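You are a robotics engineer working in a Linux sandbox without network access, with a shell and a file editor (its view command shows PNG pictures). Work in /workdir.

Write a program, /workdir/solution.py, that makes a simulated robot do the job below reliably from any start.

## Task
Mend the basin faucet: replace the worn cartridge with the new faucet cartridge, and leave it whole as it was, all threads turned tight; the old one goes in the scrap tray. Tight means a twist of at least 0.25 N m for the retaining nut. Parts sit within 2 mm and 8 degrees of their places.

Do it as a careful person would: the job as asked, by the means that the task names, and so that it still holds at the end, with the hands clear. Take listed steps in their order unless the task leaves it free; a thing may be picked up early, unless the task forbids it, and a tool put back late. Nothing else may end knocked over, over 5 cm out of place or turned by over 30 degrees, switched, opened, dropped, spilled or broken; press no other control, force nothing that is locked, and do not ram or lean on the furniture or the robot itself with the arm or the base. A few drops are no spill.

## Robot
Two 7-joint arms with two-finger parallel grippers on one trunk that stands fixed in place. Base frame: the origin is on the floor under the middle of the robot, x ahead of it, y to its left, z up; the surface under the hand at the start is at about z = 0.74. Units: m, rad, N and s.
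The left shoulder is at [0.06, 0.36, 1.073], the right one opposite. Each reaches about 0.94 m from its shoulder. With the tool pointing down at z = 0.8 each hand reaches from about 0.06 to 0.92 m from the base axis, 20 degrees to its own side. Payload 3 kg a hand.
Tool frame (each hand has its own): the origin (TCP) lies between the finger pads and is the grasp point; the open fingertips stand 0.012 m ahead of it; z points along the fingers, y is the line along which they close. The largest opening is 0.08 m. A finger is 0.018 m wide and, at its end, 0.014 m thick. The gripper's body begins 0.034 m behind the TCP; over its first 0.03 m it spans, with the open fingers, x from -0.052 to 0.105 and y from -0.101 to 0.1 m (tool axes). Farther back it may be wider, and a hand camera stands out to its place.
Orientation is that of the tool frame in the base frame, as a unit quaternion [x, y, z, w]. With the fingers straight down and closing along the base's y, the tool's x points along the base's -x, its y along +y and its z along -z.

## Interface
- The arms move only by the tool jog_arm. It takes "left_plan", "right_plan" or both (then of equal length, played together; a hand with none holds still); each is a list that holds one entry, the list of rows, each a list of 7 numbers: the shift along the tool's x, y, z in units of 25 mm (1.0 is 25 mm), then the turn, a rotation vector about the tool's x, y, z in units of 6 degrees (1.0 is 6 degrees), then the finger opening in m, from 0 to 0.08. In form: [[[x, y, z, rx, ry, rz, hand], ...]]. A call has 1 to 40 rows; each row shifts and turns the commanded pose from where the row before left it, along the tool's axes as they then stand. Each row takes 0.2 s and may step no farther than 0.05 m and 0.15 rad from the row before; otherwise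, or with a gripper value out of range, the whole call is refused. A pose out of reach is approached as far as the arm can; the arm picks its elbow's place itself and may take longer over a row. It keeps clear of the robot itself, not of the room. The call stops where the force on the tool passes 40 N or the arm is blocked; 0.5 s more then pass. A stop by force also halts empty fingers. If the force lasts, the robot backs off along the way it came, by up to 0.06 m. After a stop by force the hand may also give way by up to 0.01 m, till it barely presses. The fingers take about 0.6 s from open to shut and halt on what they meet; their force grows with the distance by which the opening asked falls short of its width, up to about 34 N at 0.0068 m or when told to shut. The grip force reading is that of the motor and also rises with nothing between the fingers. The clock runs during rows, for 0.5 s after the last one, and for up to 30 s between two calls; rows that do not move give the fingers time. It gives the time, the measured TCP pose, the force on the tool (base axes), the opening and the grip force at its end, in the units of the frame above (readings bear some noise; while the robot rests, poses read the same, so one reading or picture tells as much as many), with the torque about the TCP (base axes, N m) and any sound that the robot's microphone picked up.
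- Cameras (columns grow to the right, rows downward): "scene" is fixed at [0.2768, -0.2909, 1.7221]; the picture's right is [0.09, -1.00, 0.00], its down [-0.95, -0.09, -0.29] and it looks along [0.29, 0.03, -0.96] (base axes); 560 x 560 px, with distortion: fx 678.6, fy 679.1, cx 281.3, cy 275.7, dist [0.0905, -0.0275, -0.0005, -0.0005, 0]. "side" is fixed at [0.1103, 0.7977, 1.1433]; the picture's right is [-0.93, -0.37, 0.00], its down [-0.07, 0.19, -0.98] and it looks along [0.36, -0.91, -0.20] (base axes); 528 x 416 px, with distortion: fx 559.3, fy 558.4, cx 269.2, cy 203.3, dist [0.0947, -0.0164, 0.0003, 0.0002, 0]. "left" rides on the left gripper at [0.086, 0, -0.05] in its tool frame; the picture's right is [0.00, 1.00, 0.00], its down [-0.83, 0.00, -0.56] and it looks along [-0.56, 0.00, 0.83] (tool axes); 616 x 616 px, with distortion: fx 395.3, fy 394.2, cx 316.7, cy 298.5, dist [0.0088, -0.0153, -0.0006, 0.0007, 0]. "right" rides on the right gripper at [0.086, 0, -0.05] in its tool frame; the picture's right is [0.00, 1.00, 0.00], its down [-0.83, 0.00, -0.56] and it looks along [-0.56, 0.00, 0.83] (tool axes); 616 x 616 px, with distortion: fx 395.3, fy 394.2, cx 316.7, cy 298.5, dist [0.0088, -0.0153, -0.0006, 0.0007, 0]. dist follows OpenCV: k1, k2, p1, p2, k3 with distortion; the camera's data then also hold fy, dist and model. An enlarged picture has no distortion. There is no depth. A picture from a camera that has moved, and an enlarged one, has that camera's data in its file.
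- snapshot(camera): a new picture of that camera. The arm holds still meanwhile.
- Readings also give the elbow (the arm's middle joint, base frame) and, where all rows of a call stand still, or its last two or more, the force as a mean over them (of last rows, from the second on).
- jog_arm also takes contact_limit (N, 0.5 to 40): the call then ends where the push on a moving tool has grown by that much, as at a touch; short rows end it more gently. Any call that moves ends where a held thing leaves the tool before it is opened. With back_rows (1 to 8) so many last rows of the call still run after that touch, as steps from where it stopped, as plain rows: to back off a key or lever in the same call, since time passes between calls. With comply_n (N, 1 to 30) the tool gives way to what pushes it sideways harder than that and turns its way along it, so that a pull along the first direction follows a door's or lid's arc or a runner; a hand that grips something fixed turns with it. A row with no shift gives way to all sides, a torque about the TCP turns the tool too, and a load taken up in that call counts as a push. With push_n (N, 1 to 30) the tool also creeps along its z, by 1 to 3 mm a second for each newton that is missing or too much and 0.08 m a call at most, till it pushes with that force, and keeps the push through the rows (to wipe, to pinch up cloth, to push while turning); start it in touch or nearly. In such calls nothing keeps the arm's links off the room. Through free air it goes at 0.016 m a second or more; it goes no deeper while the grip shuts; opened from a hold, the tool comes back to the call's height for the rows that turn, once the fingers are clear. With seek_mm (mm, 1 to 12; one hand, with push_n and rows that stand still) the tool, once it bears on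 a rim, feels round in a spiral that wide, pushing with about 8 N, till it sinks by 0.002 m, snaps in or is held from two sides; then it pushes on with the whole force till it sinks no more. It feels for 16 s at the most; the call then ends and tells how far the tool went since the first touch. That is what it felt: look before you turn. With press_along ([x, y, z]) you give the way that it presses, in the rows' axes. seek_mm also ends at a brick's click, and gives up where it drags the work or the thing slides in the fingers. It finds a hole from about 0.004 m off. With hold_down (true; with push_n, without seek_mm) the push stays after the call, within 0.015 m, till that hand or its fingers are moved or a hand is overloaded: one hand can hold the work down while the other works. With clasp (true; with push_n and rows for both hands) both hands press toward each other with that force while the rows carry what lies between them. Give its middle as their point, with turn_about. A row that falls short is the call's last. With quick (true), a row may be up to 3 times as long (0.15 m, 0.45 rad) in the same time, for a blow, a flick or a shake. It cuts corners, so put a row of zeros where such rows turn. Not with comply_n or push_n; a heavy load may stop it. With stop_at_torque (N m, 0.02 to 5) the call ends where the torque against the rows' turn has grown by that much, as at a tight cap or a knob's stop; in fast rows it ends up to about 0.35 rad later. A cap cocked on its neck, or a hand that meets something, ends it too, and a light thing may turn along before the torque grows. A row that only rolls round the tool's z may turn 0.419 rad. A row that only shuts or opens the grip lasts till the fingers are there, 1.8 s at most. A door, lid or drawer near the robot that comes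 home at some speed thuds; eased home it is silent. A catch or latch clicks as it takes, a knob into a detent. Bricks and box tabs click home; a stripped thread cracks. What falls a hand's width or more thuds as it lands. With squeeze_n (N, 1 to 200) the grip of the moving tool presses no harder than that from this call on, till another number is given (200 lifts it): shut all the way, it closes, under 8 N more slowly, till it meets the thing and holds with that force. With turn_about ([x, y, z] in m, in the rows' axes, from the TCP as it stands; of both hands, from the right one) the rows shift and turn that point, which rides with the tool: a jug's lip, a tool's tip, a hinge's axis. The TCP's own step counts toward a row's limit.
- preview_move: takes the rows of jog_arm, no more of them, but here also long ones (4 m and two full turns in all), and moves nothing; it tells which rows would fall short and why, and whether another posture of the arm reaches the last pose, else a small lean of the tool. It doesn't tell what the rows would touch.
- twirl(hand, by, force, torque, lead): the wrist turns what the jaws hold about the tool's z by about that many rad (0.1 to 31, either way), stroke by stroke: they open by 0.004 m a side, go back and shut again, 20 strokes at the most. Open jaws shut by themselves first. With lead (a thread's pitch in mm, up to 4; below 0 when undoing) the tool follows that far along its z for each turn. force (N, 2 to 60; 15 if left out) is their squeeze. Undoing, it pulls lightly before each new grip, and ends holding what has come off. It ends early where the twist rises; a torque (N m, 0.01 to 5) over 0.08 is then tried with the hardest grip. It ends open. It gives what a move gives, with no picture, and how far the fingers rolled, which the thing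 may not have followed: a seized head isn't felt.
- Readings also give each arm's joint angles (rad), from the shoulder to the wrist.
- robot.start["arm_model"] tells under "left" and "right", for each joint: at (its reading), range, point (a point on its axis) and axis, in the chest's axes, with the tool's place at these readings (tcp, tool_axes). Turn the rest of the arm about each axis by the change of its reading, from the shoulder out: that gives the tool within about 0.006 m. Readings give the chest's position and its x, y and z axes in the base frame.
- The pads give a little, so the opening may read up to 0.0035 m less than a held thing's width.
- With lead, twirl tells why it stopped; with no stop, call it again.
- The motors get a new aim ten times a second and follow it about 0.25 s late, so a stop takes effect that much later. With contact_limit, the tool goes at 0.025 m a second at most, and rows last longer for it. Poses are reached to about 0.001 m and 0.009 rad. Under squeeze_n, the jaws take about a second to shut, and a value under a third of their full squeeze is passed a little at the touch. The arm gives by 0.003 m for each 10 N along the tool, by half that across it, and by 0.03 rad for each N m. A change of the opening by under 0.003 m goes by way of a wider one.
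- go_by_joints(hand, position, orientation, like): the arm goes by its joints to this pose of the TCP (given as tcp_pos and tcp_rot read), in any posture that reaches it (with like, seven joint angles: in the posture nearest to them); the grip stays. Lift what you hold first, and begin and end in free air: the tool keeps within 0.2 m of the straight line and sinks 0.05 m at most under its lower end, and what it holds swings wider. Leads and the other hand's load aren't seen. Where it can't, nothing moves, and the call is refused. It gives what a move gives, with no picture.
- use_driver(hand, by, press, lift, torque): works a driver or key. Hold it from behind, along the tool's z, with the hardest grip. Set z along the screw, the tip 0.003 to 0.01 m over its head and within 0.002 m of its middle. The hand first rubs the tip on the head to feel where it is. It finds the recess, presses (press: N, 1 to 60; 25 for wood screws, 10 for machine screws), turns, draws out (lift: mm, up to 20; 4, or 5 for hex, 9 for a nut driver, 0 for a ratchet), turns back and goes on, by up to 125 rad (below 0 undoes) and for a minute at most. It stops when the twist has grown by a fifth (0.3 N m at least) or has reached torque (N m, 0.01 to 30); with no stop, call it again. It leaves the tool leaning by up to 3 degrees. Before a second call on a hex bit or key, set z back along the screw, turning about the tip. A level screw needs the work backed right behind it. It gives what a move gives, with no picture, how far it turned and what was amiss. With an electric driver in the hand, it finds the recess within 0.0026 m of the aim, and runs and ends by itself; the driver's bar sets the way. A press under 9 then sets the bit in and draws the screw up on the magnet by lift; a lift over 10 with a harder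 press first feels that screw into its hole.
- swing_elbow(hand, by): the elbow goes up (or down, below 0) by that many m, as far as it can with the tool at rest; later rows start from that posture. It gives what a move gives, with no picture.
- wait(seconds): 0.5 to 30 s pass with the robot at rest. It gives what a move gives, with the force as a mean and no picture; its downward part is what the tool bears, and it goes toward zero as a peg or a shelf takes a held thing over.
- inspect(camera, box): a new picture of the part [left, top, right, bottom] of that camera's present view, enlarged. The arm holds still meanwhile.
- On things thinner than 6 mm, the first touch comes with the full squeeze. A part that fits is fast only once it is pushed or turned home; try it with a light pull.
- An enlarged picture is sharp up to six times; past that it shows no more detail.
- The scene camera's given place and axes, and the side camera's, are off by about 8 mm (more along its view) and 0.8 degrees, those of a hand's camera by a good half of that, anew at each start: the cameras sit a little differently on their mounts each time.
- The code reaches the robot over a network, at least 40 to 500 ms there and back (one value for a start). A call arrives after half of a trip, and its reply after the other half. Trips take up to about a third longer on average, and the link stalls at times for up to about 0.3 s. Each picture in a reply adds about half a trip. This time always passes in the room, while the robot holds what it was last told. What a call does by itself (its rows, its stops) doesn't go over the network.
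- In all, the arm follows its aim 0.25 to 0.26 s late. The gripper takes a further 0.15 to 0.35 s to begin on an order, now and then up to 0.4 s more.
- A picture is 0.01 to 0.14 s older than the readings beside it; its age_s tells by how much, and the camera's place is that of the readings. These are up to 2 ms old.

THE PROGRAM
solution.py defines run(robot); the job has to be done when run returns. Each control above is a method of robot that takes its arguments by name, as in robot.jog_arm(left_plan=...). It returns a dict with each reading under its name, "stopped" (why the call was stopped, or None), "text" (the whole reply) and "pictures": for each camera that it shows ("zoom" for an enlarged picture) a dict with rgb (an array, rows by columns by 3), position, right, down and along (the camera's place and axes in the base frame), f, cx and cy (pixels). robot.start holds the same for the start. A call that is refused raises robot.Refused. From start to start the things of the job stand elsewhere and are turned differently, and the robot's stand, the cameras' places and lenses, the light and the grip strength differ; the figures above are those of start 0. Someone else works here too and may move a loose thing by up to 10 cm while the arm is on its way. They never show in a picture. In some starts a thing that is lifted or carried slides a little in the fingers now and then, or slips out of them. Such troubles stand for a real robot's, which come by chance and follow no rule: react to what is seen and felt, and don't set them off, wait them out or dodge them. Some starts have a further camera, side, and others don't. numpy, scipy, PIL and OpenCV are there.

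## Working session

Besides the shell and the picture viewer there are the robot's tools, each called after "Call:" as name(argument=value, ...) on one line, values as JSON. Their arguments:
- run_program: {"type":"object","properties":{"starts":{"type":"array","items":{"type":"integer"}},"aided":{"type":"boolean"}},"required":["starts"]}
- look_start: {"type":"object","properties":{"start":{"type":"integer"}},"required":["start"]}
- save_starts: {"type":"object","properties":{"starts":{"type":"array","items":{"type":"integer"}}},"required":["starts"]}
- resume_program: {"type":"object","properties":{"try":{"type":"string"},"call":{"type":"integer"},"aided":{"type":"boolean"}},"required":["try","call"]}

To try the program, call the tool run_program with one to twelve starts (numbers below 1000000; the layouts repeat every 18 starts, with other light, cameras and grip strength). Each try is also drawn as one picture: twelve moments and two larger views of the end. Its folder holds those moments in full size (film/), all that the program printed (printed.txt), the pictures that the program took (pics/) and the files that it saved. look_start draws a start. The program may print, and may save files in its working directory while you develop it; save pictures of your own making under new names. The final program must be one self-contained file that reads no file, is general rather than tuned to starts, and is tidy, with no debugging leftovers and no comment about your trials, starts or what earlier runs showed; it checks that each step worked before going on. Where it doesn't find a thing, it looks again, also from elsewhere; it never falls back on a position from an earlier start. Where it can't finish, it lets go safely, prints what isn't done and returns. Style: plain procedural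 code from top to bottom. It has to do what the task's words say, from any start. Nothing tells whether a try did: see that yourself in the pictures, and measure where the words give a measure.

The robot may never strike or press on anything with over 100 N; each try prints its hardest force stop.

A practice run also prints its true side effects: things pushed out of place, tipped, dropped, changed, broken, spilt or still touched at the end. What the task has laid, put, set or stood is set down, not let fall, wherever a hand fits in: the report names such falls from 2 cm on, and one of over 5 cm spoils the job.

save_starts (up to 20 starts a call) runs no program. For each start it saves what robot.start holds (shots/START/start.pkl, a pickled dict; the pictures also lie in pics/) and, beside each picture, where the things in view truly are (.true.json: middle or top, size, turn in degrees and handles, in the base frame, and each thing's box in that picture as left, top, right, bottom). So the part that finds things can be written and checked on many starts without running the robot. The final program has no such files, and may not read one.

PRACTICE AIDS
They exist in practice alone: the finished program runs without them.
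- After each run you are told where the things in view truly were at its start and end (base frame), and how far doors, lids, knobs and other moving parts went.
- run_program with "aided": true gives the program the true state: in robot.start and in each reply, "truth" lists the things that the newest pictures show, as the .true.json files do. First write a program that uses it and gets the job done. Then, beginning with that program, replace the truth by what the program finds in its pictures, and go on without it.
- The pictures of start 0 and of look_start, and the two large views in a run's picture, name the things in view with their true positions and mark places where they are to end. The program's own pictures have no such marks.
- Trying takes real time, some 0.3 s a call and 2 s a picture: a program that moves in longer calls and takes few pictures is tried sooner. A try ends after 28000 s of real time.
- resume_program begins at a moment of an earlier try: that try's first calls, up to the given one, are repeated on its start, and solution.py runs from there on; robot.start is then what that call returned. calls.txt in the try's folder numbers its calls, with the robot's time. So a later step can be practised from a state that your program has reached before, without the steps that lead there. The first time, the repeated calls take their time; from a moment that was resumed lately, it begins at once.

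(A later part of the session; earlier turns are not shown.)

```bash
cd /workdir && cat dev/p/a_head.py dev/p/b_cam.py dev/p/c_move.py
```

```text
"""Replaces the cartridge of a basin faucet with one hand, guided by that hand's camera."""
from contextlib import suppress
from itertools import product
from types import SimpleNamespace

import cv2
import numpy as np
from scipy.ndimage import gaussian_filter
from scipy.optimize import least_squares
from scipy.spatial import ConvexHull, KDTree
from scipy.spatial.transform import Rotation

UP = np.array([0.0, 0.0, 1.0])
FINGERTIP = 0.012
WRIST_RANGE, WRIST_LIMIT = 1.9, 2.7
ELBOW_ROOM = 0.035
DOT_GAP, DOT_RADIUS = 0.006, 0.00238
RED_LESS_BLUE = np.array([0.688, -0.231, -0.688])
DOT_NOISE = np.array([0.2, 0.2, 0.05, 0.05, 0.014, 0.014, 0.04]) / 1000
HUB_HEIGHT, HANDLE_WIDTH, LEAN_ON_HANDLE = 0.0247, 0.021, 0.37
LEVER_SEAT, NUT_SEAT, CARTRIDGE_SEAT = 0.124, 0.087, 0.070
PLATE = np.array([(-0.048, -0.074, 0), (0.041, 0.074, 0.02)])
TRAY_FLOOR, TRAY_HEIGHT = 0.004, 0.035
UNDER_SPOUT = np.array([[(0.03, -0.013, 0), (0.127, 0.013, 0.05)]])
CAMERA_PLACE = np.array([0.086, 0.0, -0.05])
HAND = [[(-0.024, -0.101, -0.06), (0.024, 0.101, -0.034)], [(-0.032, -0.104, -0.12), (0.032, 0.104, -0.06)],
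        [(-0.053, -0.016, -0.085), (-0.03, 0.016, -0.045)], [(0.03, -0.016, -0.1), (0.112, 0.016, -0.06)],
        [(0.075, -0.016, -0.06), (0.1, 0.016, -0.05)], [(-0.06, -0.06, -0.22), (0.06, 0.06, -0.12)]]
LIKENESS, BORE_EDGE = 0.6, 0.15
THREAD_PITCH, THREAD_LENGTH = 0.0015, 0.0045
STROKE, TIGHT = np.radians(100), 0.5
FINGER_ROOM, TIP_ROOM, SQUEEZE = 0.022, 0.003, 0.008
PITCHES = np.arange(-10, 7) / 10
SHOVES = np.array([0.02, 0.035, 0.055, 0.08, 0.11])
NUDGES = np.array([(0, 0), (0, 0), (1, 0), (-1, 0), (0, 0.8), (0, -0.8), (0, 0), (1.8, 0), (-1.8, 0)]) / 1000
CELL, MAP_SIZE = 0.004, 280


class GiveUp(Exception):
    """The job cannot go on."""


class Slipped(Exception):
    """The part has left the fingers."""


# ---------------------------------------------------------------- shapes
# A thing is a list of convex solids. Its origin is the middle of its foot, x points to its front, z up.

def turned_solid(*profile):
    """A round solid through the (radius, height) pairs."""
    angles = np.linspace(0, 2 * np.pi, 32, endpoint=False)
    return np.array([[r * np.cos(a), r * np.sin(a), z] for r, z in profile for a in angles])


def drum(radius, bottom, top, bevel=0.0):
    return turned_solid((radius - bevel, bottom), (radius, bottom + bevel), (radius, top - bevel), (radius - bevel, top))


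def block(xs, ys, zs, rise=0.0):
    return np.array([[x, y, z + rise * (x == xs[1])] for x in xs for y in ys for z in zs])


def lattice(xs, ys, zs):
    return np.stack(np.meshgrid(xs, ys, zs), -1).reshape(-1, 3)


def filling(low, high, spacing):
    """Points all through the box with these corners."""
    return lattice(*map(np.linspace, low, high, 2 + np.int32((high - low) / spacing)))


def skin(solid):
    """Points all over a solid."""
    points, faces = filling(solid.min(0), solid.max(0), 0.005), ConvexHull(solid).equations
    depth = (points @ faces[:, :3].T + faces[:, 3]).max(1)
    return np.vstack([solid, points[(depth < 1e-6) & (depth > -0.003)]])


def thing(name, solids, stances=(), least_shown=0.4, **more):
    """Stances are the ways it can rest on the table, each as a pitch and a roll."""
    more.setdefault("coloured_lying", more.get("coloured"))
    return SimpleNamespace(name=name, solids=solids, points=np.vstack([skin(solid) for solid in solids]),
                           stances=[Rotation.from_euler("YX", stance).as_matrix() for stance in stances],
                           least_shown=least_shown, position=None, axes=np.eye(3), **more)


def make_things(job):
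    job.faucet = thing("faucet", [
        block(*PLATE.T), block((-0.012, 0.012), (-0.093, 0.093), (0, 0.006)),
        drum(0.03, 0, 0.025), drum(0.026, 0, 0.084), drum(0.0215, 0.084, 0.093),
        block((0.02, 0.125), (-0.012, 0.012), (0.047, 0.076), 0.0135)])
    job.tray = thing("scrap tray", [
        block((-0.075, 0.075), (-0.06, 0.06), (0, TRAY_FLOOR)),
        *[block((-0.075, 0.075), (0.056 * side, 0.06 * side), (0, TRAY_HEIGHT)) for side in (-1, 1)],
        *[block((0.071 * side, 0.075 * side), (-0.06, 0.06), (0, TRAY_HEIGHT)) for side in (-1, 1)]],
        [(0, 0)], colour="red", coloured=[block((-0.075, 0.075), (-0.06, 0.06), (0, TRAY_HEIGHT))], pale=[],
        hold=0, middle=0.02, radius=0.07)
    hub = turned_solid((0.021, 0), (0.021, 0.016), (0.012, HUB_HEIGHT))
    handle = block((0.012, 0.082), (-HANDLE_WIDTH / 2, HANDLE_WIDTH / 2), (0.016, 0.022), 0.0095)
    not_mirroring = turned_solid((0.021, 0), (0.021, 0.016), (0.002, HUB_HEIGHT)) * [0.74, 1, 1]
    job.lever = thing(
        "lever", [hub, handle], [(-0.07, np.pi), (0.13, np.pi / 2), (0.13, -np.pi / 2)],
        colour="other", coloured=[hub, handle], coloured_lying=[not_mirroring, handle], pale=[], least_shown=0.75,
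        dots=[turned_solid((DOT_RADIUS, HUB_HEIGHT)) + [0, side * DOT_GAP / 2, 0] for side in (-1, 1)],
        seat=LEVER_SEAT, slack=0.004, hold=0.005, spare=0.01, sides=12, width=0.042, radius=0.021, middle=0.008)
    ring, standing_or_lying = [drum(0.027, 0, 0.024, 0.0005)], [(0, 0), (-np.pi / 2, 0)]
    job.nut = thing("nut", ring, standing_or_lying, colour="brass", coloured=ring, pale=[], seat=NUT_SEAT,
                    slack=0.0066, hold=0.018, spare=0.004, sides=36, width=0.054, radius=0.027, middle=0.012)
    body = [drum(0.0175, 0, 0.038, 0.0008), drum(0.012, 0.036, 0.05, 0.0008),
            block((0.015, 0.0205), (-0.003, 0.003), (0.016, 0.036))]
    stem = [block((-0.0045, 0.0045), (-0.0045, 0.0045), (0.05, 0.066))]
    job.old, job.new = [
        thing(name, body + stem, standing_or_lying, colour=colour, coloured=coloured, pale=pale, seat=CARTRIDGE_SEAT,
              slack=0.003, hold=0.0645, spare=0.002, sides=4, width=0.009, radius=0.0175, middle=0.024)
        for name, colour, coloured, pale in (("worn cartridge", "brown", body + stem, []),
                                            ("new cartridge", "blue", body, stem))]
    job.parts = [job.lever, job.nut, job.old, job.new]


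def placed(solids, position, axes):
    return [position + solid @ axes.T for solid in solids]


def heading(yaw):
    return np.array([np.cos(yaw), np.sin(yaw), 0.0])


def yaw_of(direction):
    return np.arctan2(direction[1], direction[0])


def wrap(angle):
    return (angle + np.pi) % (2 * np.pi) - np.pi


def turned(rotation_vector):
    return Rotation.from_rotvec(rotation_vector).as_matrix()


def turn_between(axes, other_axes):
    return Rotation.from_matrix(axes.T @ other_axes).as_rotvec()


def downward(yaw, pitch=0.0):
    """Tool axes: fingers down, the camera looking toward yaw. Pitch above 0 leans the fingers that way."""
    return Rotation.from_euler("ZY", [yaw, np.pi - pitch]).as_matrix()


# ---------------------------------------------------------------- pictures

def as_view(picture):
    """A picture as an ideal pinhole view."""
    f, cx, cy = picture["f"], picture["cx"], picture["cy"]
    rgb = np.ascontiguousarray(picture["rgb"])
    if "dist" in picture:
        lens = np.array([[f, 0, cx], [0, picture.get("fy", f), cy], [0, 0, 1.0]])
        ideal = np.array([[f, 0, cx], [0, f, cy], [0, 0, 1.0]])
        rgb = cv2.undistort(rgb, lens, np.array(picture["dist"], float), None, ideal)
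    axes = np.array([picture["right"], picture["down"], picture["along"]], float)
    return SimpleNamespace(rgb=rgb, f=f, centre=np.array([cx, cy], float), axes=axes,
                           position=np.array(picture["position"], float))


def corrected(view, mount):
    """The view with its camera shifted and turned on its mount."""
    result = SimpleNamespace(**vars(view))
    result.position = view.position + mount[:3] @ view.axes
    result.axes = turned(mount[3:]) @ view.axes
    return result


def project(view, points):
    local = (np.asarray(points) - view.position) @ view.axes.T
    return view.centre + view.f * local[..., :2] / np.maximum(local[..., 2:], 1e-3)


def at_height(view, pixels, z):
    """Where the rays through the pixels meet the level z."""
    flat = (np.asarray(pixels, float) - view.centre) / view.f
    rays = flat @ view.axes[:2] + view.axes[2]
    return view.position + rays * (z - view.position[2]) / np.minimum(rays[..., 2:], -0.02)


def scale_at(view, point):
    """Pixels to the metre at that point."""
    return view.f / max((point - view.position) @ view.axes[2], 0.02)


def dot_pairs(view, scale):
    """The marks of each red and blue dot that show side by side, clearest first."""
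    logs = np.log(view.rgb.astype(np.float32) + 12)
    radius = DOT_RADIUS * scale
    size = 2 * int(radius) + 3
    found = []
    for tint in (logs[..., 0] - logs[..., 1], logs[..., 2] - (logs[..., 0] + logs[..., 1]) / 2):
        blob = cv2.GaussianBlur(tint, (0, 0), 0.55 * radius) - cv2.GaussianBlur(tint, (0, 0), 1.6 * radius)
        rows, columns = np.nonzero((blob == cv2.dilate(blob, np.ones((size, size)))) & (blob > 0.04))
        found.append((tint, np.c_[columns, rows][np.argsort(-blob[rows, columns])[:300]]))
    (red, reds), (blue, blues) = found
    gaps = np.linalg.norm(reds[:, None] - blues[None], axis=2) / (DOT_GAP * scale)
    smooth = cv2.GaussianBlur(logs, (0, 0), max(0.12 * radius, 0.3))
    ring = np.exp(1j * np.linspace(0, 2 * np.pi, 24, endpoint=False))
    pairs = []
    for i, j in zip(*np.nonzero((gaps > 0.45) & (gaps < 1.6))):
        one, other = complex(*reds[i]), complex(*blues[j])
        options = []
        for squash in (0.85, 0.5):
            around = (one + other) / 2 + (other - one) * (1.3 * ring.real + squash * 1j * ring.imag)
            grounds = [sample(tint, np.c_[around.real, around.imag]) for tint in (red, blue)]
            contrast = min(sample(red, reds[i]) - np.percentile(grounds[0], 90),
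                           sample(blue, blues[j]) - np.percentile(grounds[1], 90))
            options.append((contrast - 0.3 * np.std(grounds, axis=1).sum(), *np.percentile(grounds, 75, axis=1)))
        clearness, red_ground, blue_ground = max(options)
        clearness -= 0.5 * np.linalg.norm(np.cross(sample(smooth, reds[i]) - sample(smooth, blues[j]), RED_LESS_BLUE))
        if clearness > 0.06 and in_picture(view, np.array([reds[i], blues[j]])).all():
            pairs.append((clearness, dot_marks(blob_shape(red - red_ground, reds[i], radius),
                                               blob_shape(blue - blue_ground, blues[j], radius))))
    return [marks for _, marks in sorted(pairs, key=lambda pair: -pair[0])]


def dot_marks(red, blue):
    """Seven lengths in pixels: the middle of two dots, the way from blue to red, their flattening and their size."""
    spread = (red[1] + blue[1]) / 2
    root = np.sqrt(max(np.linalg.det(spread), 1e-9))
    (wide, skew), (_, high) = 2 * (spread + root * np.eye(2)) / np.sqrt(np.trace(spread) + 2 * root)
    return np.r_[(red[0] + blue[0]) / 2, red[0] - blue[0], (wide - high) / 2, skew, (wide + high) / 2]


def are_dots(marks, scale):
    """Whether sharply seen marks have the dots' size and spacing, unlike a gleam of red and blue on the chrome."""
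    shape = marks[6] * np.eye(2) + [[marks[4], marks[5]], [marks[5], -marks[4]]]
    size = (marks[6] + np.hypot(*marks[4:6])) / scale / DOT_RADIUS
    spacing = np.linalg.norm(np.linalg.pinv(shape) @ marks[2:4]) * DOT_RADIUS / DOT_GAP
    return 0.7 < size < 1.4 and abs(spacing - 1) < 0.07


def dot_pixels(marks):
    return marks[:2] + [[0.5], [-0.5]] * marks[2:4]


def sample(image, pixels):
    pixels = np.asarray(pixels, np.float32)
    flat = pixels.reshape(-1, 1, 2)
    values = [cv2.remap(image, flat[i:i + 30000], None, cv2.INTER_LINEAR, borderMode=cv2.BORDER_REPLICATE)
              for i in range(0, len(flat), 30000)]
    return np.concatenate(values).reshape(pixels.shape[:-1] + image.shape[2:])


def blob_shape(tint, pixel, radius):
    """The middle of the blob at that pixel, and its spread."""
    offsets = lattice(*[np.linspace(-1.5, 1.5, 61) * radius] * 2, [0])[:, :2]
    offsets = offsets[np.linalg.norm(offsets, axis=1) <= 1.5 * radius]
    middle = np.array(pixel, float)
    for _ in range(4):
        values = sample(tint, middle + offsets)
        weights = np.clip(values / max(np.percentile(values, 92), 1e-3), 0.3, 0.7) - 0.3 + 1e-9
        middle = middle + weights @ offsets / weights.sum()
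    return middle, np.cov(offsets.T, aweights=weights)


def look(job, point=None, reach=0.06):
    """A view through the working hand's camera; with a point, an enlarged one of what lies round it."""
    view = corrected(as_view(job.robot.snapshot(camera=job.hand)["pictures"][job.hand]), job.mount)
    if point is not None:
        view = corrected(enlarge(job, job.hand, view, point, reach), job.mount)
    half = reading(job, "grip_width") / 2
    fingers = [block((-x, x), (side * (half + inner), side * (half + outer)), zs) for side in (-1, 1)
               for x, inner, outer, zs in ((0.0105, 0, 0.017, (-0.034, 0.0135)), (0.016, 0.005, 0.045, (-0.05, -0.008)))]
    view.hidden = shadow(view, placed(fingers, *tool_pose(job)))
    return view


def shadow(view, solids):
    """The pixels that the solids cover."""
    mask = np.zeros(view.rgb.shape[:2], np.uint8)
    for solid in solids:
        cv2.fillConvexPoly(mask, cv2.convexHull(np.int32(np.clip(project(view, solid), -20000, 20000))), 1)
    return cv2.dilate(mask, np.ones((5, 5)))


def enlarge(job, camera, view, point, reach):
    size = np.array(view.rgb.shape[1::-1])
    half = int(np.clip(reach * scale_at(view, point), 45, size.min() // 2))
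    u, v = np.clip(project(view, point), half, size - half).astype(int).tolist()
    return as_view(job.robot.inspect(camera=camera, box=[u - half, v - half, u + half, v + half])["pictures"]["zoom"])


def tints(view):
    """Redness and blueness of each pixel, whatever its brightness."""
    logs = np.log(cv2.GaussianBlur(view.rgb.astype(np.float32), (0, 0), 0.8) + 6)
    return logs[..., [0, 2]] - logs[..., [1]]


def distance_from(mask):
    return np.minimum(cv2.distanceTransform(np.uint8(~mask), cv2.DIST_L2, 5), 1e4)


def shade(job, view, colour):
    """How surely each pixel has that colour, from 0 to 1. The pale halo round a glare is left undecided."""
    if colour == "other":
        other = 1 - np.max([shade(job, view, name) for name in ("table", "red", "strong")], axis=0)
        gleam = view.rgb.min(2) > 205
        halo = ~gleam & (cv2.GaussianBlur(np.float32(gleam), (0, 0), 0.02 * view.f) > 0.015)
        return np.where(halo, np.minimum(other, 0.5), other)
    red, blue = np.moveaxis(tints(view) - job.table_tint, 2, 0)
    glare = view.rgb[..., 0] > 240
    excess = {"table": [(0.11 - np.hypot(red, blue)) * 3],
              "strong": [np.abs(red - blue) - 0.38 + 0.15 * glare],
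              "red": [red - 0.52, blue + 0.16],
              "blue": [blue - 0.6 * red - 0.24],
              "brass": [-blue - 0.3 * ~glare, red + 0.05, 0.62 - red],
              "brown": [(red - blue - 0.2) * 3, (0.115 - 0.25 * red - blue) * 3, (blue + 0.19 + 0.3 * red) * 2]}[colour]
    return np.float32(np.clip(0.5 + np.min(excess, axis=0) / 0.24, 0, 1))


def in_picture(view, pixels):
    return ((pixels > 2) & (pixels < np.array(view.rgb.shape[1::-1]) - 3)).all(-1)


# ---------------------------------------------------------------- moving

def reading(job, name):
    return np.array(job.last[job.hand + "_" + name])


def tool_pose(job):
    return reading(job, "tcp_pos"), Rotation.from_quat(reading(job, "tcp_rot")).as_matrix()


def use_hand(job, hand):
    job.hand = hand
    job.aim, job.aim_axes = tool_pose(job)
    job.opening = float(np.clip(reading(job, "grip_width"), 0, 0.08))


def rows_between(start, start_axes, end, end_axes, opening, step, turn_step):
    """Rows along a straight line, eased in and out."""
    turn = turn_between(start_axes, end_axes)
    count = max(1, int(np.ceil(max(np.linalg.norm(end - start) / step, np.linalg.norm(turn) / turn_step))))
    shares = np.ones(count)
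    if np.linalg.norm(end - start) > 0.012 and step > 0.006:
        shares = np.r_[0.4, np.ones(max(count - 1, 1)), 0.5, 0.15]
    rows, axes = [], start_axes
    for share in shares / shares.sum():
        rows.append([*(axes.T @ (end - start) * share / 0.025), *(turn * share / np.radians(6)), opening])
        axes = axes @ turned(turn * share)
    return rows


def roll_rows(angle, step, opening):
    count = max(1, int(np.ceil(abs(angle) / step)))
    return [[0, 0, 0, 0, 0, angle / count / np.radians(6), opening]] * count


def jog(job, rows, **options):
    """Plays rows and keeps track of the commanded pose; tells why they were stopped, or None."""
    for batch in np.array_split(np.array(rows, float), (len(rows) + 39) // 40):
        job.last = job.robot.jog_arm(**{job.hand + "_plan": [batch.tolist()]}, **options)
        for row in batch:
            job.aim = job.aim + job.aim_axes @ row[:3] * 0.025
            job.aim_axes = job.aim_axes @ turned(row[3:6] * np.radians(6))
        position, axes = tool_pose(job)
        turn = turn_between(job.aim_axes, axes)
        astray = np.linalg.norm(position - job.aim) > 0.003 or np.linalg.norm(turn) > 0.025
        trust = 1 if job.last["stopped"] or astray else 0.3
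        job.aim, job.aim_axes = job.aim + trust * (position - job.aim), job.aim_axes @ turned(trust * turn)
        if job.held and (reading(job, "grip_width") < job.opening + 0.0015 or "left the tool" in (job.last["stopped"] or "")):
            raise Slipped
        if job.last["stopped"]:
            return job.last["stopped"]
    return None


def move(job, *poses, step=0.035, turn_step=0.14, **options):
    """Straight lines through the poses, each (position, axes)."""
    rows, start, start_axes = [], job.aim, job.aim_axes
    for end, end_axes in poses:
        rows += rows_between(start, start_axes, end, end_axes, job.opening, step, turn_step)
        start, start_axes = end, end_axes
    return jog(job, rows, **options)


def shift(job, by, **options):
    return move(job, (job.aim + by, job.aim_axes), **options)


def settle(job, position, axes):
    """Goes to a pose near by, and again while the hand is found off it."""
    for _ in range(3):
        move(job, (position, axes), step=0.005)
        now, now_axes = tool_pose(job)
        if np.linalg.norm((position - now)[:2]) < 0.0012 and np.linalg.norm(turn_between(now_axes, axes)) < 0.015:
            break


def set_fingers(job, opening):
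    job.opening = opening
    jog(job, [[0, 0, 0, 0, 0, 0, opening]])
    return float(reading(job, "grip_width"))


def lower_to(job, z, force=4.0, step=0.003):
    """Goes straight down until something is touched or z is reached; tells whether it touched."""
    return bool(shift(job, UP * (z - job.aim[2]), step=step, contact_limit=force))


def shoulder(job, hand):
    start = job.robot.start
    return start["chest position"] + np.array(start["arm_model"][hand]["point"][1]) @ start["chest axes"]


def arm_at(job, angles):
    """How far the elbow stands out beyond the shoulder at these joint angles, and the tool's Jacobian."""
    model = job.robot.start["arm_model"][job.hand]
    rotation, offset, points, axes = np.eye(3), np.zeros(3), [], []
    for point, axis, change in zip(model["point"], model["axis"], angles - model["at"]):
        points.append(rotation @ point + offset)
        axes.append(rotation @ axis)
        turn = turned(axes[-1] * change)
        rotation, offset = turn @ rotation, turn @ (offset - points[-1]) + points[-1]
    levers = np.cross(axes, rotation @ model["tcp"] + offset - points)
    chest = np.array(job.robot.start["chest axes"])
    return (points[3][1] - points[0][1]) * np.sign(points[0][1]), np.hstack([levers @ chest, axes @ chest]).T


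def elbow_swing(job, angles, poses):
    """How far the arm may stand out on its way through the poses: farther where it is twisted or at a joint's end."""
    low, high = np.transpose(job.robot.start["arm_model"][job.hand]["range"])
    start, start_axes, way = job.aim, job.aim_axes, [angles]
    for end, end_axes in poses:
        change = np.r_[end - start, start_axes @ turn_between(start_axes, end_axes)]
        count = 1 + int(np.linalg.norm(change[:3]) / 0.025 + np.linalg.norm(change[3:]) / 0.15)
        for _ in range(count):
            way.append(way[-1] + np.linalg.pinv(arm_at(job, way[-1])[1], 0.01) @ change / count)
        start, start_axes = end, end_axes
    overrun = max((way - high).max(), (low - way).max())
    return max(arm_at(job, angles)[0] + 0.06 * max(abs(angles[0]) - 0.8, 0) for angles in way) \
        + (0.15 + 0.1 * overrun) * (overrun > 0)


def keep_elbow_in(job, poses):
    """In free air: shifts the elbow so that on the coming way it keeps off what stands beside the robot."""
    now = reading(job, "joint angles")
    best = elbow_swing(job, now, poses), now
    if best[0] <= ELBOW_ROOM:
        return
    for side in (-1, 1):
        angles = now
        for _ in range(9):
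            idle = np.linalg.svd(arm_at(job, angles)[1])[2][-1]
            angles = angles + 0.12 * side * np.sign(idle[0]) * idle
            swing = max(elbow_swing(job, angles, poses), ELBOW_ROOM - 0.012)
            if swing < best[0] - 0.002:
                best = swing, angles
    if best[1] is not now:
        with suppress(job.robot.Refused):
            job.last = job.robot.go_by_joints(hand=job.hand, position=job.aim.tolist(), like=best[1].tolist(),
                                              orientation=Rotation.from_matrix(job.aim_axes).as_quat().tolist())
        job.aim, job.aim_axes = tool_pose(job)


def glide(job, *poses):
    """A move through free air. With a part in hand it is slow and ends at a touch. Tells why it stopped, or None."""
    keep_elbow_in(job, [*poses, (poses[-1][0] - 0.04 * UP, poses[-1][1])])
    return move(job, *poses, step=0.015, contact_limit=8) if job.held else move(job, *poses)


def fly(job, *poses):
    stopped = glide(job, *poses)
    if stopped:
        raise GiveUp("the arm was stopped on its way: " + stopped)
```

```bash
cd /workdir && cat dev/p/d_map.py dev/p/e_faucet.py
```

```text
# ---------------------------------------------------------------- room on the table

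def cells(job, points):
    return (np.asarray(points)[..., :2] - job.corner) / CELL


def map_table(job, views):
    """Heights of what stands about: space is empty where some picture shows the table or the tray through it.

    Of the rest, narrow things are taken to be low and broad ones, such as a leaflet, to lean back.
    Things whose shape and place are known are left out.
    """
    levels = np.arange(0, 0.28, 0.01)
    grid = job.corner + CELL * np.stack(np.meshgrid(np.arange(MAP_SIZE), np.arange(MAP_SIZE)), -1)
    empty = np.zeros((len(levels), MAP_SIZE, MAP_SIZE), bool)
    bare = np.zeros((MAP_SIZE, MAP_SIZE), np.uint8)
    for view in views:
        table = shade(job, view, "table") > 0.5
        masks = np.uint8(np.dstack([table, table | (shade(job, view, "red") > 0.5)]))
        masks = cv2.morphologyEx(masks, cv2.MORPH_CLOSE, np.ones((5, 5)))
        masks = cv2.morphologyEx(masks, cv2.MORPH_OPEN, np.ones((11, 11)))
        for index, level in enumerate(levels):
            points = np.dstack([grid, np.full(bare.shape, job.table + level)])
            seen = cv2.remap(masks, np.float32(project(view, points)), None, cv2.INTER_NEAREST)
            empty[index] |= seen[..., 0 if level < TRAY_HEIGHT - 0.005 else 1] > 0
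            if index == 0:
                bare |= seen[..., 0]
    _, labels, stats, _ = cv2.connectedComponentsWithStats(cv2.morphologyEx(bare, cv2.MORPH_OPEN, np.ones((5, 5))))
    bare = np.uint8(labels == 1 + stats[1:, cv2.CC_STAT_AREA].argmax())
    top = cv2.fillConvexPoly(np.zeros_like(bare), cv2.convexHull(cv2.findNonZero(bare)), 1)
    job.edge_distance = cv2.distanceTransform(top, cv2.DIST_L2, 5) * CELL
    heights = np.float32(np.where(empty.any(0), levels[empty.argmax(0)], levels[-1]))
    depth = cv2.distanceTransform(np.uint8(heights > 0), cv2.DIST_L2, 5) * CELL
    broad = cv2.dilate(np.uint8(depth > 0.06), np.ones((31, 31))) > 0
    heights = np.minimum(heights, np.where(broad, 0.015 + 1.5 * depth, 0.088))
    heights[job.edge_distance < 0.02] = 0
    beside_robot = (grid - job.top[:2]) @ job.outward[:2] > 0.19
    heights[(job.edge_distance == 0) & beside_robot] = 0.15
    for item in (job.faucet, job.tray, job.new):
        if item.position is not None:
            heights[cv2.dilate(footprint(job, placed(item.solids, item.position, item.axes)), np.ones((9, 9))) > 0] = 0
    job.heights = cv2.morphologyEx(heights, cv2.MORPH_OPEN, np.ones((3, 3)))


def footprint(job, solids):
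    heights = np.zeros((MAP_SIZE, MAP_SIZE), np.float32)
    for solid in solids:
        outline = cv2.convexHull(np.int32(np.round(cells(job, solid))))
        top = float(solid[:, 2].max() - job.table)
        heights = np.maximum(heights, cv2.fillConvexPoly(np.zeros_like(heights), outline, top))
    return heights


def height_map(job, spread, without=()):
    """Heights of all things but those named and the held one, each widened by spread."""
    solids = []
    for item in (job.faucet, job.tray, *job.parts):
        if item.position is not None and all(item is not other for other in (job.held, *without)):
            solids += placed(item.solids, item.position, item.axes)
    size = 2 * round(spread / CELL) + 1
    return cv2.dilate(np.maximum(job.heights, footprint(job, solids)),
                      cv2.getStructuringElement(cv2.MORPH_ELLIPSE, (size, size)))


def hand_boxes(narrow, wide):
    """The hand as boxes in tool axes, each given by two corners; its fingers cover these openings."""
    layers = (0.009, 0.014, -0.008, FINGERTIP), (0.0105, 0.02, -0.019, -0.008), (0.0105, 0.026, -0.034, -0.019)
    return np.sort(HAND + [[(-half, side * narrow / 2, back), (half, side * (wide / 2 + thickness), front)]
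                           for side in (-1, 1) for half, thickness, back, front in layers], axis=1)


def hand_points(opening):
    return np.vstack([filling(*box, [0.012, 0.012, 1]) for box in hand_boxes(opening, opening)])


def gap(boxes, points):
    """The least distance between boxes and points."""
    return np.sqrt((np.maximum(np.maximum(boxes[:, :1] - points, points - boxes[:, 1:]), 0) ** 2).sum(2).min())


def free_run(boxes, points, direction):
    """How far the boxes can go in that direction before they meet one of the points."""
    limits = (points - boxes[:, :, None]) / (direction + 1e-9)
    enter, leave = limits.min(1).max(2), limits.max(1).min(2)
    return max(enter[(enter < leave) & (leave > 0)].min(initial=1), 0)


def part_points(part, position, axes):
    return position + part.points @ axes.T


def surroundings(job, part):
    """Points on all that stands round a part."""
    rows, columns = 2 * np.array(np.nonzero(job.heights[::2, ::2]))
    tops = np.c_[job.corner + CELL * np.c_[columns, rows], job.heights[rows, columns]]
    points = np.vstack([tops * [1, 1, share] + UP * job.table for share in (0.3, 0.65, 1)]
                       + [part_points(item, item.position, item.axes)
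                          for item in (job.faucet, job.tray, *job.parts) if item is not part])
    return points[np.linalg.norm((points - part.position)[:, :2], axis=1) < 0.22]


def map_value(job, grid, points):
    index = np.clip(np.int32(np.round(cells(job, points))), 0, MAP_SIZE - 1)
    return grid[index[..., 1], index[..., 0]]


def clearance(job, heights, points, position, axes):
    """How far these points of the tool are above whatever is under them."""
    points = position + points @ axes.T
    return (points[:, 2] - job.table - map_value(job, heights, points)).min()


def wrist_has_room(job, position, axes):
    """Whether the wrist is well ahead of the shoulder there, and off what stands beside the robot before the table."""
    wrist, far_end = position - np.outer([0.2, 0.3], axes[:, 2])
    leeway = 0.145 + 0.6 * min(map_value(job, job.edge_distance, far_end), 0.15)
    return np.linalg.norm((wrist - shoulder(job, job.hand))[:2]) > 0.26 \
        and (far_end - job.top) @ job.outward < max((position - job.top) @ job.outward + 0.045, leeway)


def cramp(job, places, axes):
    """A cost for leaning the wrist close to the shoulder at these places, which drives the elbow out."""
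    hand, wrist = [np.linalg.norm(places - (shoulder(job, job.hand) + back * axes[:, 2])[:2], axis=-1) for back in (0, 0.2)]
    return 4 * np.maximum(np.minimum(hand, 0.44) - wrist, 0)


def reachable(job, position, axes):
    row = np.r_[(position - job.aim) @ job.aim_axes / 0.025, turn_between(job.aim_axes, axes) / np.radians(6), job.opening]
    return wrist_has_room(job, position, axes) \
        and "every row is in reach" in job.robot.preview_move(**{job.hand + "_plan": [[row.tolist()]]})["text"]


def route(job, goal, axes, margin):
    """The poses on the way to the goal, or to the lowest safe place above it. A held part stays as low as it can."""
    heights = height_map(job, 0.012)
    points = hand_points(max(job.opening, reading(job, "grip_width")))
    if job.held:
        points = np.vstack([points, part_points(job.held, *job.in_hand)])
    neutral = downward(job.neutral)
    first, last = turn_between(neutral, job.aim_axes), turn_between(neutral, axes)
    count = 2 + int(max(np.linalg.norm((goal - job.aim)[:2]) / 0.008, np.linalg.norm(last - first) / 0.07))
    path = [(job.aim + share * (goal - job.aim), neutral @ turned(first + share * (last - first)))
            for share in np.linspace(0, 1, count)]
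    floors = np.array([pose[0][2] - clearance(job, heights, points, *pose) + margin for pose in path])
    floors[0], floors[-1] = max(floors[0], job.aim[2]), max(floors[-1], goal[2])
    levels = np.minimum(np.maximum.accumulate(floors), np.maximum.accumulate(floors[::-1])[::-1])
    levels = np.maximum(levels[1:], levels[:-1]) if job.held else np.full(count - 1, floors.max())
    poses, begin = [], 0
    for end in range(1, count):
        if end in (count // 2, count - 1) and np.linalg.norm(last - first) > 2 or end == count - 1 \
                or np.ptp(levels[begin:end + 1]) > 0.015:
            level = levels[begin:end].max()
            poses += [(np.r_[path[i][0][:2], level], path[i][1]) for i in (begin, end)]
            begin = end
    return poses + [(np.r_[goal[:2], floors[-1]], axes)]


def travel(job, goal, axes):
    """Takes the empty hand to the goal or just above it; tells whether it got there. After a bump it turns back."""
    for margin in (0.012, 0.05):
        before = job.aim_axes
        if not glide(job, *route(job, goal, axes, margin)):
            return True
        shift(job, 0.015 * UP, step=0.003, contact_limit=12)
        move(job, (job.aim + 0.015 * UP, before), turn_step=0.07, contact_limit=8)
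    return False


# ---------------------------------------------------------------- the faucet

def draw_back(job, hand):
    """Takes a hand up and back toward its shoulder."""
    use_hand(job, hand)
    home = shoulder(job, hand)
    raised = np.r_[job.aim[:2], max(job.aim[2] + 0.01, job.table + 0.3)]
    fly(job, (raised, job.aim_axes), (home + 0.33 * heading(yaw_of(job.aim - home)) + 0.08 * UP, job.aim_axes))


def spot_lever(job, camera, picture):
    """The middle and yaw of the red and blue dots on the lever, checked in an enlarged picture; or None."""
    level = job.table + LEVER_SEAT + HUB_HEIGHT
    view = as_view(picture)
    for marks in dot_pairs(view, scale_at(view, at_height(view, view.centre, level)))[:4]:
        guess = at_height(view, marks[:2], level)
        close = enlarge(job, camera, view, guess, 0.04)
        for close_marks in dot_pairs(close, scale_at(close, guess))[:1]:
            red, blue = at_height(close, dot_pixels(close_marks), level)
            if abs(np.linalg.norm(red - blue) / DOT_GAP - 1) < 0.2:
                return (red + blue) / 2, yaw_of(red - blue) - np.pi / 2
    return None


def find_faucet(job):
    found = spot_lever(job, "scene", job.robot.start["pictures"]["scene"])
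    if not found:
        for hand in ("left", "right"):
            draw_back(job, hand)
        found = spot_lever(job, "scene", job.robot.snapshot(camera="scene")["pictures"]["scene"])
    for hand, inward in (("left", -1), ("right", 1)):
        for reach, bearing in ((0.36, 0), (0.52, 0), (0.42, 0.5 * inward)):
            if not found:
                use_hand(job, hand)
                place = shoulder(job, hand) * [1, 1, 0] + reach * heading(bearing) + UP * (job.table + 0.36)
                fly(job, (place, downward(bearing)))
                found = spot_lever(job, hand, job.robot.snapshot(camera=hand)["pictures"][hand])
                draw_back(job, hand)
    if not found:
        raise GiveUp("the faucet was not found")
    job.top, job.yaw = found
    hand, idle = sorted(("left", "right"), key=lambda side: np.linalg.norm(shoulder(job, side) - job.top))
    draw_back(job, idle)
    use_hand(job, hand)
    job.neutral = yaw_of(job.top - shoulder(job, hand))


def fit_camera(job, sights, height_doubt):
    """Solves for the camera's error on its mount and the lever's dots, from pictures of them from several sides."""
    def misfit(x):
        dots = x[6:9] + np.outer([0.5, -0.5], heading(x[9] + np.pi / 2)) * DOT_GAP
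        errors = [(project(corrected(view, x[:6]), dots) - pixels) / scale_at(view, job.top) / 0.0001
                  for view, pixels in sights]
        return np.r_[np.ravel(errors), x[:3] / 0.005, x[3:6] / 0.008, (x[8] - job.top[2]) / height_doubt]

    x = least_squares(misfit, np.r_[job.mount, job.top, job.yaw], x_scale=0.001, loss="soft_l1", f_scale=2).x
    job.mount, job.top, job.yaw = x[:6], x[6:9], x[9]


def measure_faucet(job):
    """Looks at the lever from several sides and touches it. Gives the pictures."""
    views, sights = [], []
    job.opening = 0.08
    over = job.top - 0.02 * heading(job.yaw)
    fly(job, (np.r_[over[:2], max(job.aim[2], over[2] + 0.15)], downward(job.yaw)))
    for ahead, height, turn in ((-0.01, 0.11, 0), (0, 0.08, -1.1), (0, 0.05, -1.1), (-0.03, 0.05, 0),
                                (0, 0.05, 1.1), (0, 0.08, 1.1)):
        yaw = job.neutral + np.clip(wrap(job.yaw - job.neutral) + turn, -WRIST_RANGE, WRIST_RANGE)
        fly(job, (job.top + ahead * heading(job.yaw) + height * UP, downward(yaw)))
        view = as_view(job.robot.snapshot(camera=job.hand)["pictures"][job.hand])
        views.append(view)
        scale = scale_at(view, job.top)
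        for marks in dot_pairs(view, scale):
            if np.linalg.norm(marks[:2] - project(corrected(view, job.mount), job.top)) < 0.04 * scale:
                sights.append((view, dot_pixels(marks)))
                fit_camera(job, sights, 0.01)
                break
    if len(sights) < 4:
        raise GiveUp("the lever's dots were not seen from near")
    job.opening = 0
    fly(job, (job.top + 0.03 * UP, downward(job.yaw)))
    if not lower_to(job, job.top[2] - 0.012, force=3, step=0.0012):
        raise GiveUp("the lever was not felt")
    job.top[2] = tool_pose(job)[0][2] - FINGERTIP
    shift(job, 0.04 * UP)
    fit_camera(job, sights, 0.0001)
    job.table = job.top[2] - LEVER_SEAT - HUB_HEIGHT
    job.corner = job.top[:2] - CELL * MAP_SIZE / 2
    job.outward = heading(job.yaw + np.pi / 2) * np.sign(heading(job.yaw + np.pi / 2) @ job.top)
    job.faucet.position, job.faucet.axes = np.r_[job.top[:2], job.table], turned(UP * (job.yaw + np.pi))
    for part in (job.lever, job.nut, job.old):
        seat(job, part)
    return [corrected(view, job.mount) for view in views]


def seat(job, part):
    part.position, part.axes = job.faucet.position + UP * part.seat, job.faucet.axes


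def survey(job):
    """Pictures of the table in front of the faucet and beside it."""
    views = []
    job.opening = 0.08
    for inward in (-0.02, 0.2):
        place = job.faucet.position - 0.15 * heading(job.yaw) - inward * job.outward + 0.28 * UP
        fly(job, (np.r_[job.aim[:2], place[2]], job.aim_axes), (place, downward(job.yaw)))
        views.append(look(job))
    return views


def learn_table_colour(job, views):
    values = []
    around = job.faucet.position + lattice(np.linspace(0.05, 0.2, 20), np.linspace(-0.2, 0.2, 40), [0]) @ job.faucet.axes.T
    for view in views:
        pixels = project(view, around)
        values.append(sample(tints(view), pixels[in_picture(view, pixels)]))
    job.table_tint = np.median(np.vstack(values), axis=0)
```

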